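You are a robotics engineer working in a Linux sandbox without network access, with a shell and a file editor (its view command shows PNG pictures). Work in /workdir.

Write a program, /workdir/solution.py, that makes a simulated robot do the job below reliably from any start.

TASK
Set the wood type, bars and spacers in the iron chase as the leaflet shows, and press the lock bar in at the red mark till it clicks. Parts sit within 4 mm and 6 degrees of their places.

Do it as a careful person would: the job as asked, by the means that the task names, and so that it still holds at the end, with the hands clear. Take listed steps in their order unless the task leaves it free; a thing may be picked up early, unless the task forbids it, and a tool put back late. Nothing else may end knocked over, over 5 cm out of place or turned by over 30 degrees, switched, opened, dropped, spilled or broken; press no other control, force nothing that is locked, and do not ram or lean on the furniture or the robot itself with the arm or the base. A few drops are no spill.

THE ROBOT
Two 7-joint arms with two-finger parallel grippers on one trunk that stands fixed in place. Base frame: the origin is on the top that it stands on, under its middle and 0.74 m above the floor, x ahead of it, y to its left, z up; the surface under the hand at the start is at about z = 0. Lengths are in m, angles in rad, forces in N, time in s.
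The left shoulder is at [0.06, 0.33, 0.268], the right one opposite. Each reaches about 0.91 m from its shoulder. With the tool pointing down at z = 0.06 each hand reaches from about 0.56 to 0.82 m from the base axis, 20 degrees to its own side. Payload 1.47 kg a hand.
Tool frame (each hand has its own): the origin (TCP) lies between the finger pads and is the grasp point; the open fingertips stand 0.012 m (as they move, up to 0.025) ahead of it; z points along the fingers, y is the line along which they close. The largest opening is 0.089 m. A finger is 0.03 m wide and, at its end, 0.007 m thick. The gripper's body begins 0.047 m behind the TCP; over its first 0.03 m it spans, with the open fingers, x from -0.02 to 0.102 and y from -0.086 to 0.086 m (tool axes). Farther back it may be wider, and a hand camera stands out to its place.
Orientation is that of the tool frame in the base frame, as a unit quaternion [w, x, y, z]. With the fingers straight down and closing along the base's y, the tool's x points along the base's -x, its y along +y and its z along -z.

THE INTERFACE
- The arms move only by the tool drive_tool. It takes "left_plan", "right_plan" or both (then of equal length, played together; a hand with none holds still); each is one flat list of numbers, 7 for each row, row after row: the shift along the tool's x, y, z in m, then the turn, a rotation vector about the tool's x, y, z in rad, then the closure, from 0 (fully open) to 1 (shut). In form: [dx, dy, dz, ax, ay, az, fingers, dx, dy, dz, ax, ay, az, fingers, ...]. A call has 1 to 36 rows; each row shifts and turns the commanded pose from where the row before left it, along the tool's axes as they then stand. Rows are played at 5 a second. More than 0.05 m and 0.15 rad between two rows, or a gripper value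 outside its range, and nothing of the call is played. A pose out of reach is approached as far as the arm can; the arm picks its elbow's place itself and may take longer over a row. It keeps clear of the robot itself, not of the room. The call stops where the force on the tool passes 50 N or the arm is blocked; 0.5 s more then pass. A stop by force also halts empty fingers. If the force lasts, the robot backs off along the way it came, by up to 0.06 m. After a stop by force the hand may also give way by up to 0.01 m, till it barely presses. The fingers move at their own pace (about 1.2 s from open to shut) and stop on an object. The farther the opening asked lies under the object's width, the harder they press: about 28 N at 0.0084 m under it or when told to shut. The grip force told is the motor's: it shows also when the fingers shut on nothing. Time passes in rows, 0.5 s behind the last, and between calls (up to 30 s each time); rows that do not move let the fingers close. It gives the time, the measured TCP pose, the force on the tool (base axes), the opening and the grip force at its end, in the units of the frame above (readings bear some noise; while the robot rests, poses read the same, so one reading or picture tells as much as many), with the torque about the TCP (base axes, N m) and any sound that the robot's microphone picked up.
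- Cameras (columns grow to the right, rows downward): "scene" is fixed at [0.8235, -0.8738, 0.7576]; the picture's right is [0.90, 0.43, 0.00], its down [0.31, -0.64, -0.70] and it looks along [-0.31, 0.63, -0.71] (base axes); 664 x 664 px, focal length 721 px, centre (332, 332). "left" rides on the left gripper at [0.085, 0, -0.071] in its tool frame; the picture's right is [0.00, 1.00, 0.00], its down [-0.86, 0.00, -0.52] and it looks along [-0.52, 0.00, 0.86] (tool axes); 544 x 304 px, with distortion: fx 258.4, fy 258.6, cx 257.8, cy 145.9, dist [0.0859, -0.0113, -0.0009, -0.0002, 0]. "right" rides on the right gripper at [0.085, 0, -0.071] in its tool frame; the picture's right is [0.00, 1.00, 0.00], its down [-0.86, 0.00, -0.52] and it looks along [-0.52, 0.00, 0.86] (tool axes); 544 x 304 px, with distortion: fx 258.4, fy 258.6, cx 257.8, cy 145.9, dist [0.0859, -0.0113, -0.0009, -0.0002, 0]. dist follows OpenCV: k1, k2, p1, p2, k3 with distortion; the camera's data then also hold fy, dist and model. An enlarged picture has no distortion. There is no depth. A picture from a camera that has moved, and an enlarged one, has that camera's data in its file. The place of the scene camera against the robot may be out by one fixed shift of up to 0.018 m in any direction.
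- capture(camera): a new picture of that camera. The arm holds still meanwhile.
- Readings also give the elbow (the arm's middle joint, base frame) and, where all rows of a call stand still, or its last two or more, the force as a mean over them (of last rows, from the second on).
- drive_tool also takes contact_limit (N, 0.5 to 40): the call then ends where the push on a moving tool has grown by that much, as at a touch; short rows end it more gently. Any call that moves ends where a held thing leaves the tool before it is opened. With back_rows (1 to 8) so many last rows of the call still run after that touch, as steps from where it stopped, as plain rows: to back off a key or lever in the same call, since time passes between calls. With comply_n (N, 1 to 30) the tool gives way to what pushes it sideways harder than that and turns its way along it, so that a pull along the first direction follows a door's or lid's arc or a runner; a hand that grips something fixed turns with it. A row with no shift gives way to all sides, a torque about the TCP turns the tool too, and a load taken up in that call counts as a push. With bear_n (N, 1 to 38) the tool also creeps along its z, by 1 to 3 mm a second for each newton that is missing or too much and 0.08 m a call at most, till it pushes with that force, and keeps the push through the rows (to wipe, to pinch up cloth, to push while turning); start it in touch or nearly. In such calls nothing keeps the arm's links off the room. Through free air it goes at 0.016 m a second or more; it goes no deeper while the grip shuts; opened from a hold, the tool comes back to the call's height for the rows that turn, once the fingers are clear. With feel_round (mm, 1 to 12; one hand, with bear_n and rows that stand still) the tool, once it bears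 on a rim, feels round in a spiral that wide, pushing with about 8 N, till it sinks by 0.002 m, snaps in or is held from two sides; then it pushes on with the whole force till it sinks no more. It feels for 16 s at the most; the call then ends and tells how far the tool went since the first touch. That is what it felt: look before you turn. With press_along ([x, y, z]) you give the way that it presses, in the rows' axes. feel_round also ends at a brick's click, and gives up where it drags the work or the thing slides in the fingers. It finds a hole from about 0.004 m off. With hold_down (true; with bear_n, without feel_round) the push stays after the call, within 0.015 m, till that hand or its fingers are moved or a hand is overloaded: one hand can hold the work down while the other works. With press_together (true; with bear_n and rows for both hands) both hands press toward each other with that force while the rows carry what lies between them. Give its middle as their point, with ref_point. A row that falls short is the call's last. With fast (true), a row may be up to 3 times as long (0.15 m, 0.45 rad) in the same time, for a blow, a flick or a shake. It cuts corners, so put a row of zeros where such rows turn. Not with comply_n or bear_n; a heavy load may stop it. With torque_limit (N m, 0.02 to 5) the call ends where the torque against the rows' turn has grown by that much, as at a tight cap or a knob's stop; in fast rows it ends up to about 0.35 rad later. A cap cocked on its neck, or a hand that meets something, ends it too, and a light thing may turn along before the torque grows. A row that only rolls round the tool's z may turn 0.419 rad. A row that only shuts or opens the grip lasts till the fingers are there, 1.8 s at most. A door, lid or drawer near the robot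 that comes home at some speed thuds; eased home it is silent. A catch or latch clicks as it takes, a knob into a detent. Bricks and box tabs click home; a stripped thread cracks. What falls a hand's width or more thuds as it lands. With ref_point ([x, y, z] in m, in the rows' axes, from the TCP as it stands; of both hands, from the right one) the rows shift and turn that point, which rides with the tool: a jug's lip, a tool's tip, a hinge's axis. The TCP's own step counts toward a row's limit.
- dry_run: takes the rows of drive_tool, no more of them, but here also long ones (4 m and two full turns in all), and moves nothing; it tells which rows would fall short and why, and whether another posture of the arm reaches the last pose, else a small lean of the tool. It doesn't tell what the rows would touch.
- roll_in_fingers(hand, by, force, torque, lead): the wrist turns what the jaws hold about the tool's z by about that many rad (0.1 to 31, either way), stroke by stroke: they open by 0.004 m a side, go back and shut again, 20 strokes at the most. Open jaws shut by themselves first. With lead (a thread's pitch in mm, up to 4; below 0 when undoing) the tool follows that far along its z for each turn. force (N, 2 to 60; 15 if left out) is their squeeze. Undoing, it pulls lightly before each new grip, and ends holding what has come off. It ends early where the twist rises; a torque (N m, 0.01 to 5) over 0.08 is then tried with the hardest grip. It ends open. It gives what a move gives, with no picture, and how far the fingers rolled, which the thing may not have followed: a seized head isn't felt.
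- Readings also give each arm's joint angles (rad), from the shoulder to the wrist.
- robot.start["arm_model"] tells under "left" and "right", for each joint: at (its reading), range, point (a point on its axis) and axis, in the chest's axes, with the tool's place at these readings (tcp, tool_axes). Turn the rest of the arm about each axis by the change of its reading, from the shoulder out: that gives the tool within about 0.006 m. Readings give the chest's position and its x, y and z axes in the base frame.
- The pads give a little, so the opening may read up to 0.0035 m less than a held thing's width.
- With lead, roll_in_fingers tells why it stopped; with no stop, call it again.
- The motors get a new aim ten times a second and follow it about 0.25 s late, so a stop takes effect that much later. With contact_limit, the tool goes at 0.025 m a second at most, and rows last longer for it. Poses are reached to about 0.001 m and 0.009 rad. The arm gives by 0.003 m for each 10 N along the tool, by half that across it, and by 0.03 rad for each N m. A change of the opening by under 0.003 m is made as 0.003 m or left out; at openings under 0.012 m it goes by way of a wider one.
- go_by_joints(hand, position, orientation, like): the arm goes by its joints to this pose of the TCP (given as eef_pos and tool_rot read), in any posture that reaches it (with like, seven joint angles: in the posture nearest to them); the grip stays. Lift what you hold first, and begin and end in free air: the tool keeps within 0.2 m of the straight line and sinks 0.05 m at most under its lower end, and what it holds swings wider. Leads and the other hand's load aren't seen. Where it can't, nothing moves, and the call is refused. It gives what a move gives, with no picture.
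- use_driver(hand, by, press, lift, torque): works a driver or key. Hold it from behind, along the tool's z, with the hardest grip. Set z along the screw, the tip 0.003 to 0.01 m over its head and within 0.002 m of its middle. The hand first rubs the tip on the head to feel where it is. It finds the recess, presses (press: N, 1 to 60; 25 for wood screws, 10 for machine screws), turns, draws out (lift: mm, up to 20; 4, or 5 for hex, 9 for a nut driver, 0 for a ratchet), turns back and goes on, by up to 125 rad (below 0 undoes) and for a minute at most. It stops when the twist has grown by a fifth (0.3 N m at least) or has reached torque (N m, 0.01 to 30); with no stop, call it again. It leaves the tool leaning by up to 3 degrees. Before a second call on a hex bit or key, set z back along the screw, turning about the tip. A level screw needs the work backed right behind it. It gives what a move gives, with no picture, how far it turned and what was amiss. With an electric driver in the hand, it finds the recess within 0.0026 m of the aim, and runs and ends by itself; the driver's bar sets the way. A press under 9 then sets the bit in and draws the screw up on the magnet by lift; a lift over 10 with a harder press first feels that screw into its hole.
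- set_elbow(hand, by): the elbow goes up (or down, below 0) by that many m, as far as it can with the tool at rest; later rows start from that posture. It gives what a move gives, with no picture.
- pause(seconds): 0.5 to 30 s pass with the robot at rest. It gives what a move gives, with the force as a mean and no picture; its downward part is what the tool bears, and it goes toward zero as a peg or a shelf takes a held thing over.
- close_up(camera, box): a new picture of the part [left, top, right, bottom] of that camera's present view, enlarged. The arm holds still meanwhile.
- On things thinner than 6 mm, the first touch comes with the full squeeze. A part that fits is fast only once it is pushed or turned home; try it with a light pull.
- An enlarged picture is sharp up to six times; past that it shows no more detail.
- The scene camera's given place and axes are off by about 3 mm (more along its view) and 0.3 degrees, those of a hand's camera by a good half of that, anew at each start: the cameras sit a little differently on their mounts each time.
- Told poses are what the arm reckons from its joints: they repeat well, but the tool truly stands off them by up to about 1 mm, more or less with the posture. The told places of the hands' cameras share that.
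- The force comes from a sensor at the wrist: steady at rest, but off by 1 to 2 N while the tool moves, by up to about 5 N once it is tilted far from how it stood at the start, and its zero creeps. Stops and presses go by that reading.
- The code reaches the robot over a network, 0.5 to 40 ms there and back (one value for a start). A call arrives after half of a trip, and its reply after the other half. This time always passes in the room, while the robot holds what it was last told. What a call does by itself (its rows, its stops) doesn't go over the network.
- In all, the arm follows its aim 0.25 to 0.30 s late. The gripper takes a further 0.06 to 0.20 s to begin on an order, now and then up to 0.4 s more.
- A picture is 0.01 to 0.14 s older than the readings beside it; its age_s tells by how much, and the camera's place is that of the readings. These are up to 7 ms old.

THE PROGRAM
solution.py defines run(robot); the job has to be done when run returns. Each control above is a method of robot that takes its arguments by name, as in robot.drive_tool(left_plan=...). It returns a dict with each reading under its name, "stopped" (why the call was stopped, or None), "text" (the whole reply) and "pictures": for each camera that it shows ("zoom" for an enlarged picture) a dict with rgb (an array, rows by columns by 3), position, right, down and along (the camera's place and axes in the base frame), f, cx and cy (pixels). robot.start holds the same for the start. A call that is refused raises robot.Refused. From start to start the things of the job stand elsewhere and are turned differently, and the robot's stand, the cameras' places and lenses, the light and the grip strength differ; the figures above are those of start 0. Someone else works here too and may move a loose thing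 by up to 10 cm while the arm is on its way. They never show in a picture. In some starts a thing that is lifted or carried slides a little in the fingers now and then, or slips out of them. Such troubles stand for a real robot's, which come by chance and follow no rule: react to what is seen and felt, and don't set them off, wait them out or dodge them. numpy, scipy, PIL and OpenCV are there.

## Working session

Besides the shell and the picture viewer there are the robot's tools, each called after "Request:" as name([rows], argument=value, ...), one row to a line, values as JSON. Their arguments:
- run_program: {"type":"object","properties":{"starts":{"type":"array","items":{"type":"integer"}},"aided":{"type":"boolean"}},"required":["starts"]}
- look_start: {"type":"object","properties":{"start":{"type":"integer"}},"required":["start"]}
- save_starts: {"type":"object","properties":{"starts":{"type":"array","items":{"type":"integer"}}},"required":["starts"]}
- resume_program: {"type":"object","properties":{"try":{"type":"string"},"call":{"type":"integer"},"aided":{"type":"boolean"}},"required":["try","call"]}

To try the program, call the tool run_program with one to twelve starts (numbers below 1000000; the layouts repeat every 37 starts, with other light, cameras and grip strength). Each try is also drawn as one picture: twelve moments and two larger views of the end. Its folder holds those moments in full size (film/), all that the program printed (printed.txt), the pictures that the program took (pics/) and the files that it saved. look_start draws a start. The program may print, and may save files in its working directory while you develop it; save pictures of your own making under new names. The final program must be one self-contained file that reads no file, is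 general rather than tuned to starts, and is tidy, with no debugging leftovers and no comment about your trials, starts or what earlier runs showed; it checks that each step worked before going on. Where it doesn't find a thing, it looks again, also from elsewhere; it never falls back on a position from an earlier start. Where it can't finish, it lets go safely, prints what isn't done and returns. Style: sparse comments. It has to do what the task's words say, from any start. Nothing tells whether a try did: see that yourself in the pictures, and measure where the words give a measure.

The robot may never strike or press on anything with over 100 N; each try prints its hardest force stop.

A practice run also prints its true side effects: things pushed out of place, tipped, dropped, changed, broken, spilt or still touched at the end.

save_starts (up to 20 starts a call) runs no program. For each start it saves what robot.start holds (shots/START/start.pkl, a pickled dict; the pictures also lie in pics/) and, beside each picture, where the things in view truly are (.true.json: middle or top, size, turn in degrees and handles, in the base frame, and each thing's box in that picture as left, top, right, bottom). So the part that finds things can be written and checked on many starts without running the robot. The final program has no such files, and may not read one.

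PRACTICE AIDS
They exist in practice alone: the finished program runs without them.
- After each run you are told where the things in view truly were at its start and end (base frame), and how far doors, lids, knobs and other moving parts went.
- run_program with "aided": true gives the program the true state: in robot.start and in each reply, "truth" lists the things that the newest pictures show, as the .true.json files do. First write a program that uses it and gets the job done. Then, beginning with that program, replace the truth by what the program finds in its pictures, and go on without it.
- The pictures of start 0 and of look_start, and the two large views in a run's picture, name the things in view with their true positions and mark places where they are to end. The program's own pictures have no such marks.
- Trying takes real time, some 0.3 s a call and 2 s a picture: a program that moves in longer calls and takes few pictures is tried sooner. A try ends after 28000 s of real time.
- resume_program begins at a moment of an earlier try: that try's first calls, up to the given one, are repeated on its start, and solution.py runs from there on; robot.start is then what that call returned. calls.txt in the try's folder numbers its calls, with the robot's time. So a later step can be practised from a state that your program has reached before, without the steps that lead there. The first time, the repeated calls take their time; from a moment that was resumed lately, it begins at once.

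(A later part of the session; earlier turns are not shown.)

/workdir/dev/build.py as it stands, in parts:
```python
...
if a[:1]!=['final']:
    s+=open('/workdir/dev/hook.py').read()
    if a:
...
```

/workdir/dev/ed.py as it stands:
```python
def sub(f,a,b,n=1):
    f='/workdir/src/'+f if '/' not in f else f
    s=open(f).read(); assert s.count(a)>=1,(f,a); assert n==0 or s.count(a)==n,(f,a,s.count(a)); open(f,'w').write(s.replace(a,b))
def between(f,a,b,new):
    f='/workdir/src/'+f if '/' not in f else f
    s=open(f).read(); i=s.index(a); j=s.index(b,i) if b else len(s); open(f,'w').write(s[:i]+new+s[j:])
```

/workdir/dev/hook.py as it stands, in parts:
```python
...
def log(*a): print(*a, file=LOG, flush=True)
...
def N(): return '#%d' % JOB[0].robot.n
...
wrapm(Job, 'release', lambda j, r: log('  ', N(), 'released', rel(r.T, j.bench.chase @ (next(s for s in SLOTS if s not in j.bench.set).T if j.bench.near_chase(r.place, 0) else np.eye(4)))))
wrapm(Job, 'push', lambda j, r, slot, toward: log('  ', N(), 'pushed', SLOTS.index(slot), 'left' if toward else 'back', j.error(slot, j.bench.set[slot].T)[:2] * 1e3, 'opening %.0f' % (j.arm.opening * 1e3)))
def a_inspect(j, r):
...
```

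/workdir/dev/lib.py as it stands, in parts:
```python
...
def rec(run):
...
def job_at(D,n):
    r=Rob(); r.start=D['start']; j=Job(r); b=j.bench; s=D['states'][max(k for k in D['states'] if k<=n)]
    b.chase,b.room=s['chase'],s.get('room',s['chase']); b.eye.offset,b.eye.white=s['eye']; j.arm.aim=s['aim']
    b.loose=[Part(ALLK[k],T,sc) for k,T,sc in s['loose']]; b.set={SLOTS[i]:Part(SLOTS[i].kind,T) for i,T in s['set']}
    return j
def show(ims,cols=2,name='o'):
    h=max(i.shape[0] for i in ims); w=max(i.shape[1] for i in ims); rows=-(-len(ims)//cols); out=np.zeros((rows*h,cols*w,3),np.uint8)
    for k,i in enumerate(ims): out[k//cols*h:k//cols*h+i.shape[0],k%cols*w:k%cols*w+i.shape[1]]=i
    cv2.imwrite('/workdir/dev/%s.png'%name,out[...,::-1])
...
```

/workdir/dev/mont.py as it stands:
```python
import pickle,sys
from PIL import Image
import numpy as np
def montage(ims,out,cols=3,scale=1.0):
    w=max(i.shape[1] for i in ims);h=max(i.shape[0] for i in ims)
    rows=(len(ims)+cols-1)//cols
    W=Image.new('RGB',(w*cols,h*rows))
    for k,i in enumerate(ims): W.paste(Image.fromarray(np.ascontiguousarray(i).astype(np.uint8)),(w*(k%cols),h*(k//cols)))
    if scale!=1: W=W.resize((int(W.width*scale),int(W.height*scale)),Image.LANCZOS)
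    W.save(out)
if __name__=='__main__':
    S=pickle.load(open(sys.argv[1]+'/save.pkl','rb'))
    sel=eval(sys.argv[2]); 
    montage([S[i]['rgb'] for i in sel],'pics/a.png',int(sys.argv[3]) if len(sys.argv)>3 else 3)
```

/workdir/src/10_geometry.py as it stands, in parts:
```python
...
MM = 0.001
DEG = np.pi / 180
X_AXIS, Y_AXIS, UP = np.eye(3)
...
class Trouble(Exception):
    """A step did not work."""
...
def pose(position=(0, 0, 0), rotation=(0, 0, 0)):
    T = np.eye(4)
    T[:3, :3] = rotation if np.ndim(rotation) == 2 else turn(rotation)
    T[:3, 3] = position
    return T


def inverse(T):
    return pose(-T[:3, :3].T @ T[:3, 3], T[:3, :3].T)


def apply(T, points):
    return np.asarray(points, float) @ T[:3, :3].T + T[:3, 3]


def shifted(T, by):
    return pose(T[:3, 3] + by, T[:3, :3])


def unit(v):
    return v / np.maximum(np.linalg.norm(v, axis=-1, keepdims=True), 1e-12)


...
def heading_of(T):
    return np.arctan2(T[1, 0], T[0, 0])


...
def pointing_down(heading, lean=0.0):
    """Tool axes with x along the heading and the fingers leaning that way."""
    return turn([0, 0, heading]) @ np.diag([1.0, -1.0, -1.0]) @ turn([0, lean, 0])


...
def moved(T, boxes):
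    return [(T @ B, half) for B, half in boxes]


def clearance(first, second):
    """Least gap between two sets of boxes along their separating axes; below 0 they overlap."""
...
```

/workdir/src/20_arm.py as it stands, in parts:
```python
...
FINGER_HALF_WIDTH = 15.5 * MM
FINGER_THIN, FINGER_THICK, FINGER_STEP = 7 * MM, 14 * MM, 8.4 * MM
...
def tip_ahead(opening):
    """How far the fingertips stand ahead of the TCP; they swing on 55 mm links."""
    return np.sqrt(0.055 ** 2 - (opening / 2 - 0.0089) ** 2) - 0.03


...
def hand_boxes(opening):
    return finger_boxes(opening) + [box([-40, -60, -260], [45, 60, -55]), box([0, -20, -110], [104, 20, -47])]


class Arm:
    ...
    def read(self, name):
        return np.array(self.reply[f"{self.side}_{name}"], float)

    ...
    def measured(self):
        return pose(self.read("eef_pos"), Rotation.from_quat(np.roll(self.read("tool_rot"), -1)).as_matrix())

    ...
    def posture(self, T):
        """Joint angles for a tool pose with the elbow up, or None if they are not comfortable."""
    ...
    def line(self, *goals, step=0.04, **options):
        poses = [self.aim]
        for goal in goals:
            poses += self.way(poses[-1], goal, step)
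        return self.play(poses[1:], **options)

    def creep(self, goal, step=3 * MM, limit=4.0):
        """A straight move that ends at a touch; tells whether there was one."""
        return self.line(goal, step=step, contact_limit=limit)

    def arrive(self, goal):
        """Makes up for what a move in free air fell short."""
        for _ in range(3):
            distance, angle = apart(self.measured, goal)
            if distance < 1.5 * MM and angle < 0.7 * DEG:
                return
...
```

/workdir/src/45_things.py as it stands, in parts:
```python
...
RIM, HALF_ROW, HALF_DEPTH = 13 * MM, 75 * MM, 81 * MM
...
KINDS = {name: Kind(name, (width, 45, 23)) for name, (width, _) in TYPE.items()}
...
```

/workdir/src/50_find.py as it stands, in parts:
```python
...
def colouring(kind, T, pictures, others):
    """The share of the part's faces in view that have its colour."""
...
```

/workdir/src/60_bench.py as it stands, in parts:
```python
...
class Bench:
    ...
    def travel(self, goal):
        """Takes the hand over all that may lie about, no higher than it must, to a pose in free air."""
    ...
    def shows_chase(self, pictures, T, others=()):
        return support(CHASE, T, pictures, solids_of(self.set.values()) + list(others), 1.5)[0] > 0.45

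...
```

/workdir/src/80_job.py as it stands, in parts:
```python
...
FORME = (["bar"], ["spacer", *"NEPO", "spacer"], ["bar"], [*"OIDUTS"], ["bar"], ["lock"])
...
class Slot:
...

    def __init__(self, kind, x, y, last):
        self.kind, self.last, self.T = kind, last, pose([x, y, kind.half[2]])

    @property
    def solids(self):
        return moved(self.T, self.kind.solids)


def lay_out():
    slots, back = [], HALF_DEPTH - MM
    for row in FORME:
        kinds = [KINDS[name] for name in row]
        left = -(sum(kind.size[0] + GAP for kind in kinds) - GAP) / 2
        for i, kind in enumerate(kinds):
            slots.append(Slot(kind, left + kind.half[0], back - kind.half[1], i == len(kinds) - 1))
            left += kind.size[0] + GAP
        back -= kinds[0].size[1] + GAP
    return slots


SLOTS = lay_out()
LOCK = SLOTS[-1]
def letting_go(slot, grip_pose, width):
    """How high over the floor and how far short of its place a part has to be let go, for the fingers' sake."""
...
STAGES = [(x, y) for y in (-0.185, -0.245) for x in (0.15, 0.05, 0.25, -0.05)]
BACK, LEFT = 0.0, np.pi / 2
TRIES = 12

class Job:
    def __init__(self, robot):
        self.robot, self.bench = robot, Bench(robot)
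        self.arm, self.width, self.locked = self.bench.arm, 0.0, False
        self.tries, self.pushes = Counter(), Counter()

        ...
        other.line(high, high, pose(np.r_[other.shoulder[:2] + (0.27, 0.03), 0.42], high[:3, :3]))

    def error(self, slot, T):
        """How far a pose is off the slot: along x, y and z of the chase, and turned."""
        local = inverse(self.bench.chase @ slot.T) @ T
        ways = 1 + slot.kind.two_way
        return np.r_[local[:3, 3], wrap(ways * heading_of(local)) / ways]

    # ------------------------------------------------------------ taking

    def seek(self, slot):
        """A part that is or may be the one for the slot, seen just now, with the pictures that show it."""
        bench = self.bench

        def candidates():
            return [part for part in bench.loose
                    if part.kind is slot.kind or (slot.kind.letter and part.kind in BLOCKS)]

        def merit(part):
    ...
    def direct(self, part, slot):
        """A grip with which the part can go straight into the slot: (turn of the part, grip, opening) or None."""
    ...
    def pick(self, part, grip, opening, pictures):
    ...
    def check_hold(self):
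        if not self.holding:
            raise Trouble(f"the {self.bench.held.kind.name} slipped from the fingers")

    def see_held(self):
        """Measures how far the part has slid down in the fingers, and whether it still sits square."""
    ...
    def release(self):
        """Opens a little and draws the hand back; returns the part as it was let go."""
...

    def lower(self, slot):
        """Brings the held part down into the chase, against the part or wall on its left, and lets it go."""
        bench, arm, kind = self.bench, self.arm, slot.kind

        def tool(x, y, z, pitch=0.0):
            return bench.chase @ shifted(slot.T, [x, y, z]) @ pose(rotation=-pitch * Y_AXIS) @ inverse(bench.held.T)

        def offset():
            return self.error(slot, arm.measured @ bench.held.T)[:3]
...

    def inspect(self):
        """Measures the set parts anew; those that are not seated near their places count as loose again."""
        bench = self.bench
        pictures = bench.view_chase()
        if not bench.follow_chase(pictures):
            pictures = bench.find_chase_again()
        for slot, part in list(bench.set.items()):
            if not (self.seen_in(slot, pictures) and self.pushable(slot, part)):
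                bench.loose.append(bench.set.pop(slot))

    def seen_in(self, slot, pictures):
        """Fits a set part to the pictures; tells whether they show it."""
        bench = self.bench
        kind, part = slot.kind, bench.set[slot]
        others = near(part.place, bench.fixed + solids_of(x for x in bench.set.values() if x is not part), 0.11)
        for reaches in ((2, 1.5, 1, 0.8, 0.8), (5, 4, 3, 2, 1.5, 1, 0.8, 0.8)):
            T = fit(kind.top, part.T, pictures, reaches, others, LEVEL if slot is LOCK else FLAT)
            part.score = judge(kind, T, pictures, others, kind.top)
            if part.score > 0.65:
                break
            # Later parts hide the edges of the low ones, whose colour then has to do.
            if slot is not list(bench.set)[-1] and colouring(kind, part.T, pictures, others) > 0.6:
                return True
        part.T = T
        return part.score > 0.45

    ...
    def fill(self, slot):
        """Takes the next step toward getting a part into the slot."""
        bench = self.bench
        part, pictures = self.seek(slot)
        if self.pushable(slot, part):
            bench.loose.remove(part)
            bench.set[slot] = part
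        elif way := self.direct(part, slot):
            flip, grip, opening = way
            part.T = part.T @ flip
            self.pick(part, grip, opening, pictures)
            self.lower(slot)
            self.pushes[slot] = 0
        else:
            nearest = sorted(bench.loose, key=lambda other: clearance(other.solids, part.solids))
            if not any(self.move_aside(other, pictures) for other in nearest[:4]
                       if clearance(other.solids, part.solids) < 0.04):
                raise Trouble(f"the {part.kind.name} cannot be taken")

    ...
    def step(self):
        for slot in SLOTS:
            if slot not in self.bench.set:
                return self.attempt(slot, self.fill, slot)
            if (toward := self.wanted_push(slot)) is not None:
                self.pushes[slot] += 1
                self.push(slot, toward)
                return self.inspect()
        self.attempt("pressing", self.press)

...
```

```bash
cd /workdir; cat > dev/l1.py <<'E'
from lib import *
import re
run,a,b=sys.argv[1],int(sys.argv[2]),int(sys.argv[3])
R,P,S,D=rec(run); j=job_at(D,a); C=j.bench.chase
slot=next(s for s in SLOTS if s not in j.bench.set)
for i in range(a,b+1):
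    n,k,r=R[i]
    if 'right_eef_pos' in r:
        T=pose(r['right_eef_pos'],Rotation.from_quat(np.roll(r['right_tool_rot'],-1)).as_matrix())
        L=inverse(C@slot.T)@T
        tr=''
        for t in r.get('truth') or []:
            if np.linalg.norm(t['centre']-T[:3,3])<0.03: tr+=' %s %s tilt %s yaw %s'%(t['name'],apply(inverse(C@slot.T),t['centre'])*1e3,t.get('tilt'),t['yaw'])
        print(i,n[:5],len(k.get('right_plan',[]))//7,k.get('contact_limit'),'tcp',L[:3,3]*1e3,'z',L[:3,2]/DEG,'F',C[:3,:3].T@np.array(r['right_contact_force']),'M',C[:3,:3].T@np.array(r['right_torque']),(r['stopped'] or '')[:18],tr)
E
cd dev; python3 l1.py 016_start10 479 486; echo; python3 l1.py 016_start3 611 620;echo; python3 l1.py 016_start6 557 566;echo; python3 l1.py 016_start6 588 597;echo; python3 l1.py 016_start7 492 499;echo; python3 l1.py 016_start7 547 556; echo; python3 l1.py 016_start7 576 585
```

```text
479 drive 11 None tcp [  2.03 -13.04  57.73] z [ -0.11  -0.04 -57.3 ] F [-0.64 -0.35 -0.3 ] M [ 0.05 -0.09 -0.  ]   furniture bar [  2.53 -13.11  29.83] tilt 0 yaw 135.0
481 drive 1 None tcp [  2.18 -10.36  53.83] z [ -0.11  -0.04 -57.3 ] F [-0.57 -0.14 -0.3 ] M [ 0.02 -0.09 -0.  ]   furniture bar [  2.53 -10.29  25.83] tilt 0 yaw 135.0
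482 drive 7 4.0 tcp [  0.9  -10.78  41.13] z [  2.38   0.24 -57.25] F [-0.71 -0.57 -0.4 ] M [ 0.07 -0.11  0.01]   furniture bar [  1.82 -10.99  12.83] tilt 3 yaw 135.0
483 drive 6 3.0 tcp [ -2.35 -11.2   41.23] z [  2.74   0.27 -57.23] F [ 1.84 -0.71 -0.3 ] M [ 0.01 -0.2   0.02]   furniture bar [ -1.01 -10.99  12.83] tilt 3 yaw 135.0
484 drive 2 4.0 tcp [ -1.57 -10.14  40.33] z [  1.25   0.27 -57.28] F [ 2.12 -0.28 -0.2 ] M [ 0.06 -0.25  0.02] stopped in row 2 (  furniture bar [ -0.3  -10.28  11.83] tilt 1 yaw 135.0
485 drive 5 4.0 tcp [ -1.22 -10.35  37.13] z [  0.96  -0.22 -57.29] F [ 2.69 -0.28 -0.8 ] M [ 0.06 -0.25  0.02] stopped in row 5 (  furniture bar [ -1.01 -10.99   8.83] tilt 1 yaw 135.0
486 drive 3 None tcp [ -3.69 -10.57  66.93] z [  0.49  -0.29 -57.29] F [-0.99  0.28 -0.2 ] M [-0.04 -0.16 -0.  ]   furniture bar [ -3.83 -10.99  38.83] tilt 1 yaw 135.0

611 drive 12 None tcp [ 3.27 -0.56 59.5 ] z [ -0.12  -0.3  -57.29] F [ 0.92 -0.07 -1.3 ] M [0.01 0.14 0.  ]   lock bar [ 2.7   0.71 29.9 ] tilt 0 yaw -45.0
613 drive 1 None tcp [ 2.92 -2.33 56.2 ] z [  0.26  -0.02 -57.3 ] F [ 0.78  0.07 -1.  ] M [-0.01  0.13  0.  ]  
614 drive 6 4.0 tcp [ 2.   -3.11 45.2 ] z [  0.26  -0.02 -57.3 ] F [ 0.49  0.07 -1.  ] M [-0.    0.08  0.  ]  
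615 drive 5 3.0 tcp [ 1.71  0.85 45.3 ] z [  0.26  -0.02 -57.3 ] F [ 0.78 -0.21 -1.4 ] M [0.04 0.13 0.  ]  
616 drive 1 4.0 tcp [-0.06  0.63 44.2 ] z [  2.06   0.11 -57.26] F [ 0.71 -0.14 -1.2 ] M [0.02 0.12 0.  ]  
617 drive 6 3.0 tcp [-2.67  0.7  44.6 ] z [  2.51  -0.07 -57.24] F [ 2.9   0.78 -0.9 ] M [ 0.05  0.11 -0.05]   lock bar [-1.54  2.12 14.9 ] tilt 3 yaw -45.0
618 drive 2 4.0 tcp [-1.05  0.35 41.1 ] z [ -0.02  -0.26 -57.3 ] F [ 3.68 -0.56 -1.5 ] M [-0.01 -0.02  0.06]  
619 drive 5 4.0 tcp [-0.69  0.56 38.9 ] z [ -0.06  -0.15 -57.3 ] F [ 2.05  0.21 -1.8 ] M [-0.02  0.04 -0.03] stopped in row 4 ( 
620 drive 3 None tcp [-1.9   0.91 68.4 ] z [ -0.21  -0.09 -57.3 ] F [ 0.78 -0.21 -1.3 ] M [ 0.04  0.13 -0.01]   lock bar [-1.54  2.12 38.9 ] tilt 0 yaw -45.0

557 drive 11 None tcp [ 3.7   0.27 61.42] z [ -0.09   0.21 -57.3 ] F [-0.57  0.85  0.1 ] M [-0.1  -0.07  0.03]  
559 drive 1 None tcp [ 4.12 -2.28 56.62] z [ -0.15   0.06 -57.3 ] F [-0.78  0.5  -0.1 ] M [-0.06 -0.1   0.02]  
560 drive 6 4.0 tcp [ 3.13 -1.85 45.52] z [ -0.09   0.21 -57.3 ] F [-0.21  0.64  0.3 ] M [-0.07 -0.03  0.03]  
561 drive 4 3.0 tcp [ 2.99  0.13 45.62] z [ -0.09   0.21 -57.3 ] F [-0.49  0.64 -0.1 ] M [-0.06 -0.06  0.03]  
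562 drive 1 4.0 tcp [ 1.58  0.84 44.32] z [  2.39  -0.37 -57.24] F [-0.78  0.35 -0.1 ] M [-0.04 -0.09  0.02]  
563 drive 6 3.0 tcp [-1.46  1.19 44.32] z [  2.77  -0.09 -57.23] F [1.98 0.57 0.3 ] M [-0.09 -0.12  0.06]  
564 drive 2 4.0 tcp [ 0.02  0.69 41.82] z [  0.66  -0.1  -57.29] F [3.39 1.13 0.4 ] M [-0.09 -0.23  0.04]  
565 drive 5 4.0 tcp [ 0.09  0.2  40.02] z [  0.34   0.39 -57.29] F [ 2.9   1.34 -1.2 ] M [-0.03 -0.34 -0.  ] stopped in row 4 ( 
566 drive 3 None tcp [-2.45  0.48 70.62] z [ -0.3    0.12 -57.29] F [-0.49  0.35  0.  ] M [-0.04 -0.06  0.03]  

588 drive 14 None tcp [ 3.75  0.25 61.21] z [ -0.    0.  -57.3] F [-0.78  0.35  0.1 ] M [-0.03 -0.1   0.03]  
590 drive 1 None tcp [ 3.25 -2.5  56.01] z [  0.04  -0.11 -57.3 ] F [-1.13  0.71 -0.3 ] M [-0.11 -0.15  0.02]  
591 drive 6 4.0 tcp [ 2.12 -2.08 45.11] z [  0.04  -0.11 -57.3 ] F [-0.71  0.56  0.1 ] M [-0.06 -0.11  0.02]  
592 drive 4 3.0 tcp [ 2.4   0.89 45.21] z [ -0.    0.  -57.3] F [-0.78  0.49  0.3 ] M [-0.06 -0.11  0.02]  
593 drive 1 4.0 tcp [ 0.85  0.32 43.41] z [  2.27   0.2  -57.25] F [-0.57  0.42 -0.3 ] M [-0.06 -0.04  0.04]  
594 drive 6 3.0 tcp [-1.56  0.6  43.91] z [  2.38   0.25 -57.25] F [1.56 0.   0.2 ] M [-0.16 -0.16  0.06]  
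595 drive 2 4.0 tcp [-0.5   0.82 41.91] z [  1.04   0.18 -57.29] F [2.26 0.99 0.6 ] M [-0.05 -0.19  0.02] stopped in row 2 ( 
596 drive 5 4.0 tcp [-0.71  0.6  41.71] z [  1.55   0.14 -57.27] F [ 2.19  0.5  -0.9 ] M [-0.11 -0.28  0.06] stopped in row 3 ( 
597 drive 3 None tcp [-2.69  0.03 72.31] z [  0.87  -0.01 -57.29] F [-0.43  0.71 -0.3 ] M [-0.08 -0.04  0.03]  

492 drive 13 None tcp [  2.87 -13.04  57.52] z [  0.13  -0.32 -57.29] F [ 0.21 -0.35 -0.  ] M [ 0.05  0.01 -0.  ]   furniture bar [  2.17 -12.9   30.12] tilt 1 yaw 135.0
494 drive 1 None tcp [  3.16 -11.06  54.52] z [  0.09  -0.21 -57.3 ] F [ 0.49 -0.64 -0.  ] M [0.1  0.06 0.01]   furniture bar [  2.87 -10.78  27.12] tilt 0 yaw 135.0
495 drive 7 4.0 tcp [  0.26 -11.41  41.52] z [  1.96   0.07 -57.26] F [ 0.49 -0.64 -0.2 ] M [0.1  0.07 0.01]   furniture bar [  0.75 -11.49  14.12] tilt 2 yaw 135.0
496 drive 6 3.0 tcp [ -2.29 -11.13  41.22] z [  2.77  -0.09 -57.23] F [ 2.97 -0.42 -0.1 ] M [ 0.15 -0.06 -0.02]   furniture bar [ -1.37 -10.78  13.12] tilt 3 yaw 135.0
497 drive 2 4.0 tcp [ -1.3  -10.85  39.72] z [  0.23   0.34 -57.29] F [ 2.76 -0.78  1.  ] M [ 0.1   0.01 -0.01]   furniture bar [ -1.37 -10.78  12.12] tilt 0 yaw 135.0
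498 drive 4 4.0 tcp [ -0.1  -11.06  38.52] z [ -0.03   0.36 -57.29] F [ 3.11 -0.85 -0.2 ] M [ 0.08 -0.03 -0.  ] stopped in row 3 (  furniture bar [ -1.37 -10.78  11.12] tilt 0 yaw 135.0
499 drive 4 None tcp [ -1.58 -11.27  68.92] z [ -0.26   0.02 -57.3 ] F [ 0.28 -0.71 -0.1 ] M [ 0.1   0.04 -0.01]   furniture bar [ -2.08 -11.49  41.12] tilt 0 yaw 135.0

547 drive 14 None tcp [ 2.   -0.03 60.8 ] z [  0.04  -0.11 -57.3 ] F [ 0.35 -0.64 -0.8 ] M [ 0.1   0.03 -0.  ]  
549 drive 1 None tcp [ 2.49 -2.93 56.6 ] z [  0.04  -0.11 -57.3 ] F [ 0.5  -0.49 -0.9 ] M [0.07 0.07 0.01]  
550 drive 6 4.0 tcp [ 1.01 -2.58 44.5 ] z [  0.04  -0.11 -57.3 ] F [ 0.21 -0.64 -0.9 ] M [ 0.07  0.03 -0.  ]   lock bar [ 0.16 -2.15 14.6 ] tilt 2 yaw 135.0
551 drive 4 3.0 tcp [ 1.29  0.82 45.  ] z [  0.04  -0.11 -57.3 ] F [ 0.35 -0.78 -1.1 ] M [0.09 0.04 0.01]  
552 drive 1 4.0 tcp [ 0.01  0.54 44.1 ] z [  2.57   0.07 -57.24] F [ 0.35 -0.64 -1.  ] M [ 0.1   0.04 -0.  ]  
553 drive 6 3.0 tcp [-2.46  0.18 44.4 ] z [  2.68   0.12 -57.23] F [ 2.83 -0.56 -0.  ] M [ 0.06 -0.03  0.02]  
554 drive 2 4.0 tcp [-0.62  0.89 41.  ] z [  0.47   0.07 -57.29] F [ 2.83 -1.41 -0.3 ] M [ 0.08 -0.03  0.02] stopped in row 2 ( 
555 drive 5 4.0 tcp [-1.05  0.6  40.5 ] z [  1.15   0.23 -57.28] F [ 3.54 -0.56 -1.9 ] M [ 0.1  -0.2  -0.06] stopped in row 3 (  lock bar [-1.26  0.68 10.6 ] tilt 2 yaw 135.0
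556 drive 3 None tcp [-3.1   0.82 71.  ] z [  0.36   0.03 -57.29] F [ 0.28 -0.42 -1.2 ] M [ 0.06  0.01 -0.01]  

576 drive 14 None tcp [ 4.1  -0.51 60.39] z [ -0.11  -0.04 -57.3 ] F [ 0.43 -0.71 -1.2 ] M [ 0.1   0.06 -0.01]  
578 drive 1 None tcp [ 3.68 -3.34 55.49] z [ -0.11  -0.04 -57.3 ] F [ 0.43 -0.57 -1.  ] M [ 0.07  0.04 -0.  ]  
579 drive 6 4.0 tcp [ 2.34 -3.27 44.99] z [ -0.11  -0.04 -57.3 ] F [ 0.14 -0.71 -0.9 ] M [ 0.11  0.01 -0.  ]  
580 drive 5 3.0 tcp [ 2.26  0.76 44.89] z [ -0.11  -0.04 -57.3 ] F [ 0.28 -0.85 -1.  ] M [ 0.12  0.04 -0.01]  
581 drive 1 4.0 tcp [ 1.27  1.04 44.39] z [  2.72   0.01 -57.23] F [ 0.35 -0.78 -1.2 ] M [ 0.1   0.04 -0.  ]  
582 drive 6 3.0 tcp [-1.2   0.97 44.19] z [  2.83   0.06 -57.23] F [ 3.04 -0.63 -0.5 ] M [ 0.13 -0.05  0.01]  
583 drive 2 4.0 tcp [ 0.42  0.61 41.39] z [  0.53   0.22 -57.29] F [ 4.53 -0.56 -0.6 ] M [ 0.12 -0.13  0.03]  
584 drive 5 4.0 tcp [ 0.71  0.19 38.99] z [  0.36   0.03 -57.29] F [ 2.97 -1.13 -1.6 ] M [ 0.11 -0.11  0.04] stopped in row 4 ( 
585 drive 3 None tcp [-2.55  0.33 70.09] z [  0.06   0.15 -57.3 ] F [ 0.5  -0.78 -1.2 ] M [ 0.11  0.06 -0.01]  
```

```bash
cd /workdir; cat > dev/l2.py <<'E'
from lib import *
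# integrate rows, compare with measured, across slides
def meas(r): return pose(r['right_eef_pos'],Rotation.from_quat(np.roll(r['right_tool_rot'],-1)).as_matrix())
run,a,b=sys.argv[1],int(sys.argv[2]),int(sys.argv[3])
R,P,S,D=rec(run); j=job_at(D,a); C=j.bench.chase
T=meas(R[a][2]); F0=np.array(R[a][2]['right_contact_force'])
for i in range(a+1,b+1):
    n,k,r=R[i]
    if 'right_plan' not in k: continue
    rows=np.array(k['right_plan']).reshape(-1,7)
    path=[T]
    for row in rows: path.append(path[-1]@pose(row[:3],row[3:6]))
    M=meas(r); T=path[-1]
    print(i,len(rows),k.get('contact_limit'),'meas-told',C[:3,:3].T@(M[:3,3]-T[:3,3])*1e3,'move',C[:3,:3].T@(T[:3,3]-path[0][:3,3])*1e3,'dF',C[:3,:3].T@(np.array(r['right_contact_force'])-F0),(r['stopped'] or '')[:200])
    if r['stopped']: T=M
E
cd dev; python3 l2.py 016_start10 479 487; echo; python3 l2.py 016_start6 557 567;echo; python3 l2.py 016_start6 529 540 2>&1 | tail -1;  python3 l2.py 016_start6 528 545; echo; python3 l2.py 016_start7 576 586
```

```text
481 1 None meas-told [0.07 0.68 0.09] move [ 0.08  2.01 -3.99] dF [0.07 0.21 0.  ] 
482 7 4.0 meas-told [ 0.97  0.45 -0.04] move [ -2.17  -0.2  -12.57] dF [-0.07 -0.21 -0.1 ] 
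483 6 3.0 meas-told [2.15 0.11 0.03] move [-4.44 -0.08  0.03] dF [ 2.47 -0.35 -0.  ] 
484 2 4.0 meas-told [2.46 0.97 2.09] move [ 0.47  0.2  -2.96] dF [2.76 0.07 0.1 ] stopped in row 2 (right hand): the force on the tool changed by as much as was asked; the commanded pose now lies on the row's line, as far along as the tool got
485 5 4.0 meas-told [0.65 0.65 4.85] move [-0.3  -0.86 -8.05] dF [ 3.32  0.07 -0.5 ] stopped in row 5 (right hand): the force on the tool changed by as much as was asked; the commanded pose now lies on the row's line, as far along as the tool got
486 3 None meas-told [-2.47 -0.21 -0.2 ] move [ 0. -0. 30.] dF [-0.35  0.64  0.1 ] 
487 15 None meas-told [-2.7   0.47 -2.85] move [ 253.34 -182.9   -32.65] dF [-0.14  0.    0.1 ] 

559 1 None meas-told [ 0.44  0.02 -0.54] move [-0.02 -2.57 -4.26] dF [-0.21 -0.35 -0.2 ] 
560 6 4.0 meas-told [ 0.59  0.49 -0.13] move [ -1.14  -0.04 -11.51] dF [ 0.35 -0.21  0.2 ] 
561 4 3.0 meas-told [ 0.6  -0.43  0.1 ] move [-0.15  2.91 -0.13] dF [ 0.07 -0.21 -0.2 ] 
562 1 4.0 meas-told [ 0.62  0.13 -0.03] move [-1.44  0.14 -1.16] dF [-0.21 -0.49 -0.2 ] 
563 6 3.0 meas-told [1.86 0.56 0.05] move [-4.28 -0.07 -0.08] dF [ 2.55 -0.28  0.2 ] 
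564 2 4.0 meas-told [2.43 0.64 0.79] move [ 0.92 -0.58 -3.25] dF [3.96 0.28 0.3 ] 
565 5 4.0 meas-told [2.77 0.14 8.21] move [-0.28  0.01 -9.22] dF [ 3.46  0.49 -1.3 ] stopped in row 4 (right hand): the force on the tool changed by as much as was asked; the commanded pose now lies on the row's line, as far along as the tool got
566 3 None meas-told [-2.42  0.42  0.6 ] move [-0.12 -0.14 30.  ] dF [ 0.07 -0.49 -0.1 ] 
567 15 None meas-told [-2.73 -0.5  -2.75] move [ 253.65 -175.23  -33.35] dF [-0.21 -0.21 -0.  ] 

KeyError: 'right_eef_pos'
530 1 None meas-told [-0.62 -0.78 -0.14] move [-0.02  1.84 -4.16] dF [-0.71 -0.28  0.  ] 
531 7 4.0 meas-told [-0.61 -0.48 -0.03] move [ -1.99   0.13 -12.61] dF [-0.21  0.21  0.1 ] 
532 6 3.0 meas-told [ 1.78 -0.74 -0.34] move [-4.09 -0.03 -0.09] dF [ 0.42  0.   -0.4 ] stopped in row 6 (right hand): the force on the tool changed by as much as was asked; the commanded pose now lies on the row's line, as far along as the tool got
533 2 4.0 meas-told [-0.14  0.15  0.06] move [ 2.05  0.2  -2.86] dF [-0.14  0.14  0.  ] 
534 3 4.0 meas-told [-0.39 -0.28  0.07] move [ 0.04 -0.06 -5.02] dF [-0.07 -0.07  0.1 ] 
535 1 None meas-told [-0.32 -0.35  0.17] move [0. 0. 0.] dF [-0.21  0.07  0.5 ] 
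536 4 None meas-told [-0.61 -0.01  0.27] move [ 0.01  0.08 25.  ] dF [ 0.21  0.07 -0.  ] 
537 1 None meas-told [-0.61 -0.01  0.17] move [0. 0. 0.] dF [0.28 0.14 0.1 ] 
538 5 None meas-told [-0.25  0.28  0.12] move [  0.25 -33.52 -10.35] dF [-0.07  0.07  0.5 ] 
539 8 4.0 meas-told [ 0.6   0.69 -0.53] move [ -0.07  -0.2  -21.44] dF [-0.21 -0.07  0.6 ] 
540 10 4.0 meas-told [ 0.3   0.21 -0.15] move [-0.29 13.91  0.11] dF [-0.07 -0.35  0.6 ] 
541 1 None meas-told [ 0.73  0.66 -0.35] move [ 0.   -2.    0.01] dF [-0.5   0.07  0.3 ] 
542 3 None meas-told [-0.54  0.16 -0.75] move [-0.    0.07 30.  ] dF [-0.07  0.07  0.3 ] 
543 10 None meas-told [ 0.28 -0.45 -0.59] move [-60.6   24.8   64.04] dF [-0.    0.14 -0.3 ] 
545 5 None meas-told [-0.51 -0.42 -0.02] move [  0.02 118.97  -0.37] dF [-0.35  0.35 -0.1 ] 

578 1 None meas-told [-0.35 -0.48 -0.93] move [-0.08 -2.35 -3.97] dF [-0.    0.14  0.2 ] 
579 6 4.0 meas-told [-0.73 -0.66 -0.22] move [ -0.96   0.25 -11.2 ] dF [-0.28 -0.    0.3 ] 
580 5 3.0 meas-told [-0.96  0.04 -0.32] move [ 0.15  3.33 -0.  ] dF [-0.14 -0.14  0.2 ] 
581 1 4.0 meas-told [-0.8   0.37  0.15] move [-1.15 -0.05 -0.97] dF [-0.07 -0.07  0.  ] 
582 6 3.0 meas-told [0.85 0.42 0.06] move [-4.12 -0.13 -0.12] dF [2.62 0.07 0.7 ] 
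583 2 4.0 meas-told [1.63 0.44 0.48] move [ 0.85 -0.37 -3.21] dF [4.1  0.15 0.6 ] 
584 5 4.0 meas-told [2.19 0.03 7.2 ] move [-0.28 -0.02 -9.12] dF [ 2.55 -0.42 -0.4 ] stopped in row 4 (right hand): the force on the tool changed by as much as was asked; the commanded pose now lies on the row's line, as far along as the tool got
585 3 None meas-told [-3.12  0.15  1.1 ] move [-0.13 -0.01 30.  ] dF [ 0.07 -0.07 -0.  ] 
586 15 None meas-told [-2.88  0.83 -1.06] move [ 254.13 -175.14  -32.54] dF [-0.28 -0.28  0.2 ] 
```

```bash
cd /workdir; grep -A22 "#147 picked" runs/016_start11/log.txt | cut -c1-220; cd dev; python3 l1.py 016_start11 146 153; cat > l3.py <<'E'
from lib import *
R,P,S,D=rec(sys.argv[1]); ids=[int(x) for x in sys.argv[2:]]
print([i for i in P if min(ids)-5<i<max(ids)+5])
show([cv2.resize(P[i].rgb,None,fx=640/P[i].rgb.shape[1],fy=640/P[i].rgb.shape[1]) for i in ids if i in P],2)
E
python3 l3.py 016_start11 149 159 160 161
```

```text
   #147 picked E open 54 width 45.0 read 44.8 lean 0 TRUE-EST [ 0.2 -0.7  0.3] yaw 0 tilt 0
   #149 held [ 0.   0.  -6.5] [0. 0. 0.] 0.79 TRUE-EST [-0.6 -0.4 -7.4] yaw 0 tilt 4
      #151 drive cont=4.0 row 4 touch  [-0.5, -0.1, 1.1]
   #151 lower TROUBLE the E met something in the chase
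      #155 drive cont=3.0 row 11 touch  [-0.6, 0.0, 0.9]
   #157 released [ 150.2 -185.1    1.7] [  0.2   0.1 179.8]
   #161 inspect 2/3 ba(0.5,0.7,-0.0|0.81) sp(-0.2,0.9,0.5|0.93) TRUE-EST [ 0.6 -0.3  0.2] yaw -0 tilt 0 STRAY N(-41,41,12 t0 0.32)
#161 recovered
#169 t=292 SLOT 2 N(18,37,12 t0 0.81) loose 14 TRUE-EST [ 0.4 -0.2  0.2] yaw 0 tilt 0
   #175 picked N open 45 width 27.0 read 27.3 lean 0 TRUE-EST [ 0.1 -0.5  0.2] yaw 0 tilt 0
      #177 drive cont=3.0 row 13 touch  [0.1, 0.4, 1.0]
   #179 released [ 250.3 -245.2   -2.4] [  0.    0.  -90.1]
#183 t=321 SLOT 2 N(250,-245,-2 t0 0.88) loose 14 TRUE-EST [ 0.1 -0.6  0.3] yaw 1 tilt 0
   #189 picked N open 63 width 45.0 read 44.8 lean 0 TRUE-EST [-0.5 -0.9  0.3] yaw 0 tilt 0
   #191 held [0. 0. 0.] [0. 0. 0.] 0.78 TRUE-EST [ 0.6 -0.4 -0.1] yaw 0 tilt 0
   #196 released [ -0.3 -10.6   0.6] [ 0.1  0.  -0.1]
   #202 pushed 2 back [-0.3  0.9] opening 0
   #206 inspect 3/3 N(0.1,0.8,-0.0|0.87) TRUE-EST [-0.2 -0.1  0.2] yaw 0 tilt 0 
#210 t=360 SLOT 3 E(151,-184,-2 t0 0.82) loose 13 TRUE-EST [-0.   0.   0.3] yaw 0 tilt 0
   #216 picked E open 63 width 45.0 read 44.8 lean 0 TRUE-EST [ 0.3 -0.2  0.3] yaw 0 tilt 0
   #218 held [0. 0. 0.] [0. 0. 0.] 0.99 TRUE-EST [-0.3 -0.6 -0.7] yaw 0 tilt 0
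   #223 released [ -0.1 -11.1   0.9] [-0.  -0.3  0. ]
   #229 pushed 3 back [-0.1  0.7] opening 0
146 drive 1 None tcp [-312.93   74.11   18.16] z [  0.1    0.05 -57.3 ] F [-0.14  0.14  0.7 ] M [-0.01 -0.06  0.01]   poster letter e [-306.36   74.89   -4.74] tilt 0 yaw 144.0
147 drive 4 None tcp [-312.29   73.75   47.96] z [ -0.15  -0.21 -57.3 ] F [-0.21 -0.21  0.5 ] M [ 0.02 -0.05  0.01]   poster letter e [-306.36   74.89   25.26] tilt 0 yaw 144.0
148 drive 27 None tcp [  9.05 -13.1   52.76] z [ -0.19   0.17 -57.3 ] F [-0.57  0.14  1.3 ] M [ 0.06 -0.03  0.02]  
150 drive 1 None tcp [  8.91 -11.26  54.56] z [ -0.15   0.06 -57.3 ] F [ 0.07 -0.07  0.2 ] M [ 0.   -0.    0.01]  
151 drive 13 4.0 tcp [  9.47 -10.84  52.96] z [ -0.09   0.21 -57.3 ] F [-0.28 -0.42  1.1 ] M [ 0.05 -0.09  0.01] stopped in row 4 ( 
152 drive 3 None tcp [  9.33 -11.4   83.36] z [ -0.09   0.21 -57.3 ] F [-0.57  0.28  0.  ] M [-0.04 -0.09  0.01]  
153 drive 29 None tcp [ 156.07 -226.31   34.96] z [ -0.11  -0.04 -57.3 ] F [-0.57 -0.28 -0.2 ] M [ 0.04 -0.09  0.01]  
[149, 159, 161, 163, 165]
```

View /workdir/dev/o.png

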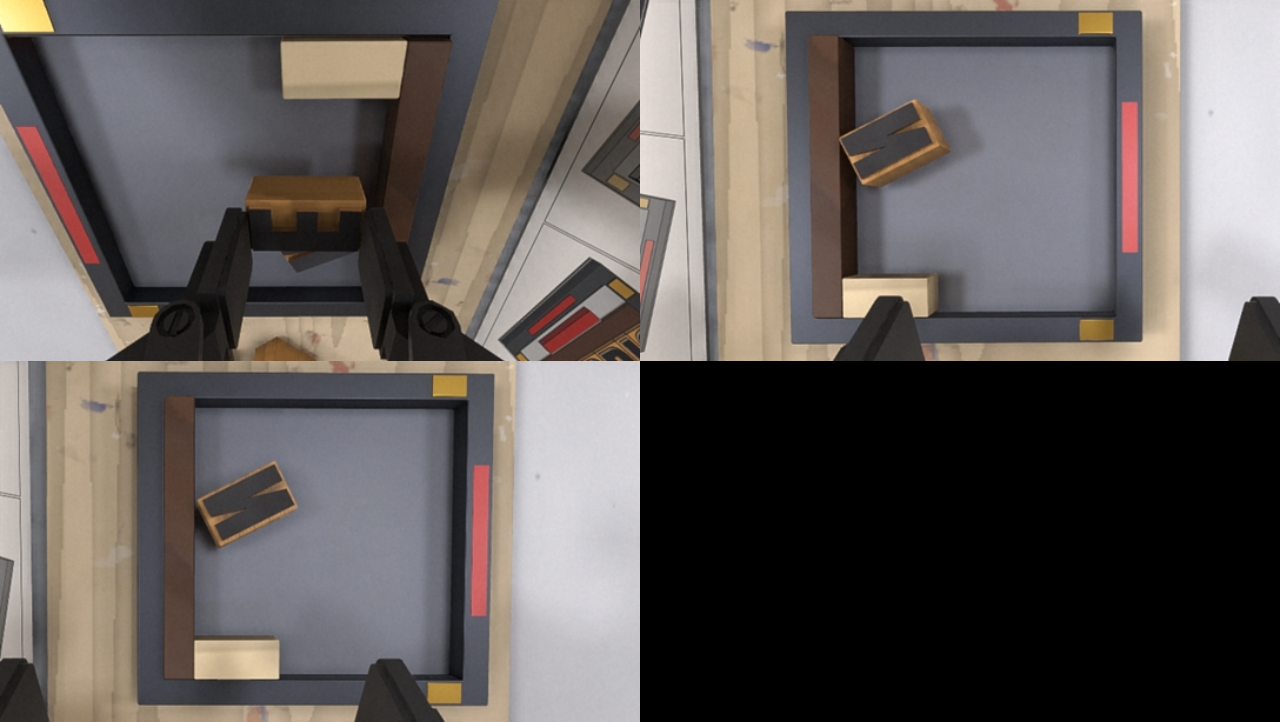

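```bash
cd /workdir/dev; cat > m1.py <<'E'
from lib import *
for run in sys.argv[1:]:
    R,P,S,D=rec(run); C=S[min(S)]['chase']; last={}; tcp=None
    for i,(n,k,r) in R.items():
        if 'right_eef_pos' in r: tcp=np.array(r['right_eef_pos'])
        for t in r.get('truth') or []:
            key=t.get('id',t['name']); c=np.array(t['centre'])
            if t['name'][-2:] in (' o',) or 'spacer' in key or 'furn' in key: continue
            if key in last and np.linalg.norm(c-last[key][1])>0.012 and np.linalg.norm(c-tcp)>0.045 and np.linalg.norm(last[key][1]-last[key][2])>0.045:
                print(run,key,'calls',last[key][0],i,'t',r.get('clock'),apply(inverse(C),last[key][1])*1e3,'->',apply(inverse(C),c)*1e3,'yaw',last[key][3],t['yaw'],'tcp',apply(inverse(C),last[key][2])*1e3,apply(inverse(C),tcp)*1e3)
            last[key]=(i,c,tcp,t['yaw'])
print(list(R[200][2].get('truth') or [{}])[0].keys())
E
python3 m1.py 016_start11 016_start3 016_start7 016_start10 016_start6 016_start4 016_start12 016_start17 015_start0 015_start8 015_start16
```

```text
016_start11 poster letter n calls 147 148 t 262.1 [-39.03  40.25  11.78] -> [17.54 36.07 11.78] yaw -45.0 -18.0 tcp [-325.77  114.46   59.48] [-4.37 27.84 64.28]
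016_start3 poster letter i calls 414 415 t 689.0 [-296.73   31.99    7.08] -> [-248.63   53.18    7.08] yaw -45.0 -43.0 tcp [-323.55  -28.17  133.08] [-285.91   31.49   68.98]
016_start7 poster letter s calls 442 443 t 735.8 [-131.78   94.52    6.78] -> [-136.02   32.3     6.78] yaw 45.0 39.0 tcp [-190.89   68.63  132.48] [-130.79   98.48   71.08]
dict_keys(['name', 'centre', 'size', 'yaw', 'tilt', 'foot_top_z'])
```

```bash
cd /workdir/dev; cp -r ../src src_v2; cat > /tmp/e1.py <<'E'
import sys; sys.path.insert(0,'/workdir/dev')
from ed import *
sub('20_arm.py','''        """A straight move that ends at a touch; tells whether there was one."""
        return self.line(goal, step=step, contact_limit=limit)
''','''        """A straight move that ends at a touch; tells whether there was one."""
        start = self.aim[:3, 3]
        way = unit(goal[:3, 3] - start)
        touched = self.line(goal, step=step, contact_limit=limit)
        # A touch bends the arm aside, but its aim stays on the line.
        self.aim = pose(start + way * (way @ (self.measured[:3, 3] - start)), self.aim[:3, :3]) if touched else goal
        return touched
''')
sub('80_job.py','''    def __init__(self, kind, x, y, last):
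        self.kind, self.last, self.T = kind, last, pose([x, y, kind.half[2]])

    @property
    def solids(self):
        return moved(self.T, self.kind.solids)
''','''    def __init__(self, kind, x, y, row, last):
        self.kind, self.row, self.last, self.T = kind, row, last, pose([x, y, kind.half[2]])

    @property
    def solids(self):
        return moved(self.T, self.kind.solids)

    def touches(self, other):
        return other is not self and clearance(self.solids, other.solids) < MM
''')
sub('80_job.py','''    for row in FORME:
        kinds = [KINDS[name] for name in row]''','''    for row, names in enumerate(FORME):
        kinds = [KINDS[name] for name in names]''')
sub('80_job.py','back - kind.half[1], i == len(kinds) - 1))','back - kind.half[1], row, i == len(kinds) - 1))')
sub('80_job.py','BACK, LEFT = 0.0, np.pi / 2\n','BACK, LEFT, FRONT, RIGHT = np.arange(4) * np.pi / 2\nOVER_BARS, OVER_TYPE = 18.5 * MM, 24.5 * MM\n')
sub('80_job.py','''    # ------------------------------------------------------------ taking

''','''    def hemming(self, slot):
        """The slots next to this one that come later in the forme, but are filled already."""
        return [other for other in SLOTS[SLOTS.index(slot):] if other in self.bench.set and slot.touches(other)]

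    # ------------------------------------------------------------ taking

''')
between('80_job.py','    def lower(self, slot):','    def inspect(self):','''    def gap(self, slot):
        """The middle of the gap that the set parts leave at a slot, as x and y from the slot."""
        def beside(side):
            return [self.error(other, part.T)[0] for other, part in self.bench.set.items()
                    if other.row == slot.row and other.touches(slot) and side * (other.T[0, 3] - slot.T[0, 3]) > 0]

        return sum((beside(side) or [0.6 * MM * side])[0] for side in (-1, 1)) / 2, -1.2 * MM

    def lower(self, slot):
        """Brings the held part down into the chase, against the part or wall on its left, and lets it go."""
        bench, arm, kind = self.bench, self.arm, slot.kind

        def tool(x, y, z, pitch=0.0):
            return bench.chase @ shifted(slot.T, [x, y, z]) @ pose(rotation=-pitch * Y_AXIS) @ inverse(bench.held.T)

        def offset():
            return self.error(slot, arm.measured @ bench.held.T)[:3]

        def slide(x, y, z, pitch=0.0, play=0.3 * MM):
            goal, force = tool(x, y, z, pitch), arm.read("contact_force")
            way = unit(goal[:3, 3] - arm.aim[:3, 3])
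            touched = arm.creep(goal, 0.8 * MM, 3.0) or (force - arm.read("contact_force")) @ way > 1.3
            self.check_hold()
            return (offset() - play * way @ bench.chase[:3, :3])[:2] if touched else (x, y)

        def sink(x, y, z, pitch=0.0):
            touched = arm.creep(tool(x, y, z, pitch), 2 * MM)
            self.check_hold()
            if touched and offset()[2] > max(z + 3 * MM, 8 * MM):
                raise Trouble(f"the {kind.name} met something in the chase")
            return offset()[2] + 0.8 * MM if touched else z

        bench.travel(tool(3 * MM, -13 * MM * (slot is not LOCK), 0.03))
        picture = self.see_held()
        if not bench.shows_chase([picture], bench.chase, moved(picture.tool, bench.held.solids)):
            raise Trouble("the chase is no longer where it was")
        plan = letting_go(slot, inverse(bench.held.T), self.width)
        if bench.held.score < 0.4 or plan is None:
            raise Trouble(f"the {kind.name} has slid in the fingers")
        drop, short = plan
        x, y, over_rim = 3 * MM, -short if short else -2.5 * MM, RIM + 1.5 * MM
        if hemmed := self.hemming(slot):
            x, y = self.gap(slot)
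            drop = OVER_TYPE - kind.half[2] - bench.held.place[2] + tip_ahead(self.width)
        arm.line(tool(x, y, 0.026))
        if kind.long:
            x, pitch = 2 * MM, 2.5 * DEG
            if not short:
                _, y = slide(x, 0.6 * MM, sink(x, y, over_rim))
            x, _ = slide(-2.2 * MM, y, sink(x, y, RIM + 0.5 * MM, pitch), pitch, 0.8 * MM)
            x = max(x, -1.2 * MM)
            sink(x, y, max(RIM - 2.5 * MM, drop))
            sink(x, y, drop)
        elif hemmed:
            sink(x, y, drop)
        elif slot.last:
            x, _ = slide(-1.5 * MM, y, sink(x, y, over_rim), play=0.6 * MM)
            sink(x, y, drop)
        else:
            slide(-0.6 * MM, y, sink(x, y, drop))
        part = self.release()
        part.T = pose(np.r_[part.place[:2], bench.chase[2, 3] + kind.half[2]], heading_of(part.T) * UP)
        bench.set[slot] = part

    def push(self, slot, toward, beyond=MM):
        """Pushes a set part till it stops or is that far beyond its slot; tells whether the fingers had room."""
        bench, arm, part = self.bench, self.arm, self.bench.set[slot]
        frame = bench.chase @ pose(rotation=toward * UP)
        place = apply(inverse(frame), part.place)
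        way = apply(inverse(frame) @ bench.chase, slot.T[:3, 3])[1] + beyond - place[1]
        others = moved(inverse(frame), bench.solids(but=part))
        heading = np.round(heading_of(inverse(frame) @ arm.aim) / np.pi) * np.pi
        high = part.kind.size[2] - FINGER_STEP + MM
        # (turn of the tool, opening, height of the tips): with the fingers' flat, with their edges, with one finger
        styles = [(90, 0.06, 4 * MM) if part.kind.long else (0, 0, high), (90, 0, 5.5 * MM), (0, 0.033, high), (0, 0.042, high)]
        styles += [(0, 0, OVER_BARS if part.kind.letter else RIM + 1.2 * MM)] * (not part.kind.long)
        for (spin, opening, tips), aside, flip in product(styles, np.array([0, 3, -3, 6, -6, 9, -9]) * MM, (0, np.pi)):
            behind = part.kind.half[int(toward in (BACK, FRONT))] + (FINGER_HALF_WIDTH if spin else opening / 2 + FINGER_THIN)
            touch = pose([place[0] + aside, place[1] - behind, tips + tip_ahead(opening)],
                         pointing_down(heading + spin * DEG + flip))
            start, end = shifted(touch, -1.8 * MM * Y_AXIS), shifted(touch, way * Y_AXIS)
            fingers = [solid for T in (start, shifted(end, -3.5 * MM * Y_AXIS)) for solid in moved(T, hand_boxes(opening))]
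            if clearance(fingers, others) > 0.9 * MM and arm.posture(frame @ start) is not None:
                break
        else:
            return False
        arm.fingers(opening)
        bench.travel(frame @ shifted(start, (0.031 - tips) * UP))
        if not arm.creep(frame @ start):
            arm.creep(frame @ end, 1.5 * MM)
            reached = apply(inverse(frame), arm.measured[:3, 3])[1] - touch[1, 3]
            part.T = pose(apply(frame, place + max(reached, 0) * Y_AXIS), bench.chase[:3, :3])
            arm.line(shifted(arm.aim, -2 * MM * frame[:3, 1]))
        arm.line(shifted(arm.aim, 0.03 * UP), step=0.01)
        return True

    def widen(self, slot):
        """Pushes the parts that hem an empty slot in away from it; tells whether it did so now."""
        pushed = []
        for other in self.hemming(slot):
            toward = RIGHT if other.row == slot.row else FRONT
            if toward == FRONT and other.kind.long and not slot.kind.long:
                # The fingers cannot get at a bar in the gap, so they push it with a letter of the row.
                row = [mate for mate in self.bench.set if mate.row == slot.row and mate.kind.letter]
                other = min(row, key=lambda mate: abs(mate.T[0, 3] - slot.T[0, 3] / 2), default=other)
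            x, y = self.error(other, self.bench.set[other].T)[:2]
            if (x < 0.6 * MM if toward == RIGHT else y > -2.5 * MM) and self.pushes[slot, toward, other] < 2:
                self.pushes[slot, toward, other] += 1
                pushed.append(self.push(other, toward, 4.5 * MM))
        return any(pushed)

''')
sub('80_job.py','''            if slot is not list(bench.set)[-1] and colouring(kind, part.T, pictures, others) > 0.6:''','''            if self.hemming(slot) and not kind.letter and colouring(kind, part.T, pictures, others) > 0.6:''')
sub('80_job.py','''        elif way := self.direct(part, slot):
            flip, grip, opening = way
            part.T = part.T @ flip
            self.pick(part, grip, opening, pictures)
            self.lower(slot)
            self.pushes[slot] = 0
''','''        elif self.widen(slot):
            self.inspect()
        elif way := self.direct(part, slot):
            flip, grip, opening = way
            part.T = part.T @ flip
            self.pick(part, grip, opening, pictures)
            self.lower(slot)
            if self.hemming(slot):
                self.pushes.clear()
                self.inspect()
            self.pushes[slot] = 0
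''')
sub('80_job.py','''                self.push(slot, toward)
                return self.inspect()
''','''                if self.push(slot, toward):
                    return self.inspect()
''')
sub('/workdir/dev/hook.py',"lambda j, r, slot, toward: log('  ', N(), 'pushed', SLOTS.index(slot), 'left' if toward else 'back',","lambda j, r, slot, toward, beyond=0: log('  ', N(), 'pushed' if r else 'nopush', SLOTS.index(slot), ['back', 'left', 'front', 'right'][int(round(toward / np.pi * 2))],")
E
python3 /tmp/e1.py; python3 build.py; grep -n "def step" -A14 ../src/80_job.py
```

```text
1766 lines
461:    def step(self):
462-        for slot in SLOTS:
463-            if slot not in self.bench.set:
464-                return self.attempt(slot, self.fill, slot)
465-            if (toward := self.wanted_push(slot)) is not None:
466-                self.pushes[slot] += 1
467-                if self.push(slot, toward):
468-                    return self.inspect()
469-        self.attempt("pressing", self.press)
470-
471-    def attempt(self, name, action, *arguments):
472-        self.tries[name] += 1
473-        if self.tries[name] > TRIES:
474-            raise Hopeless("a step failed again and again")
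475-        action(*arguments)
```

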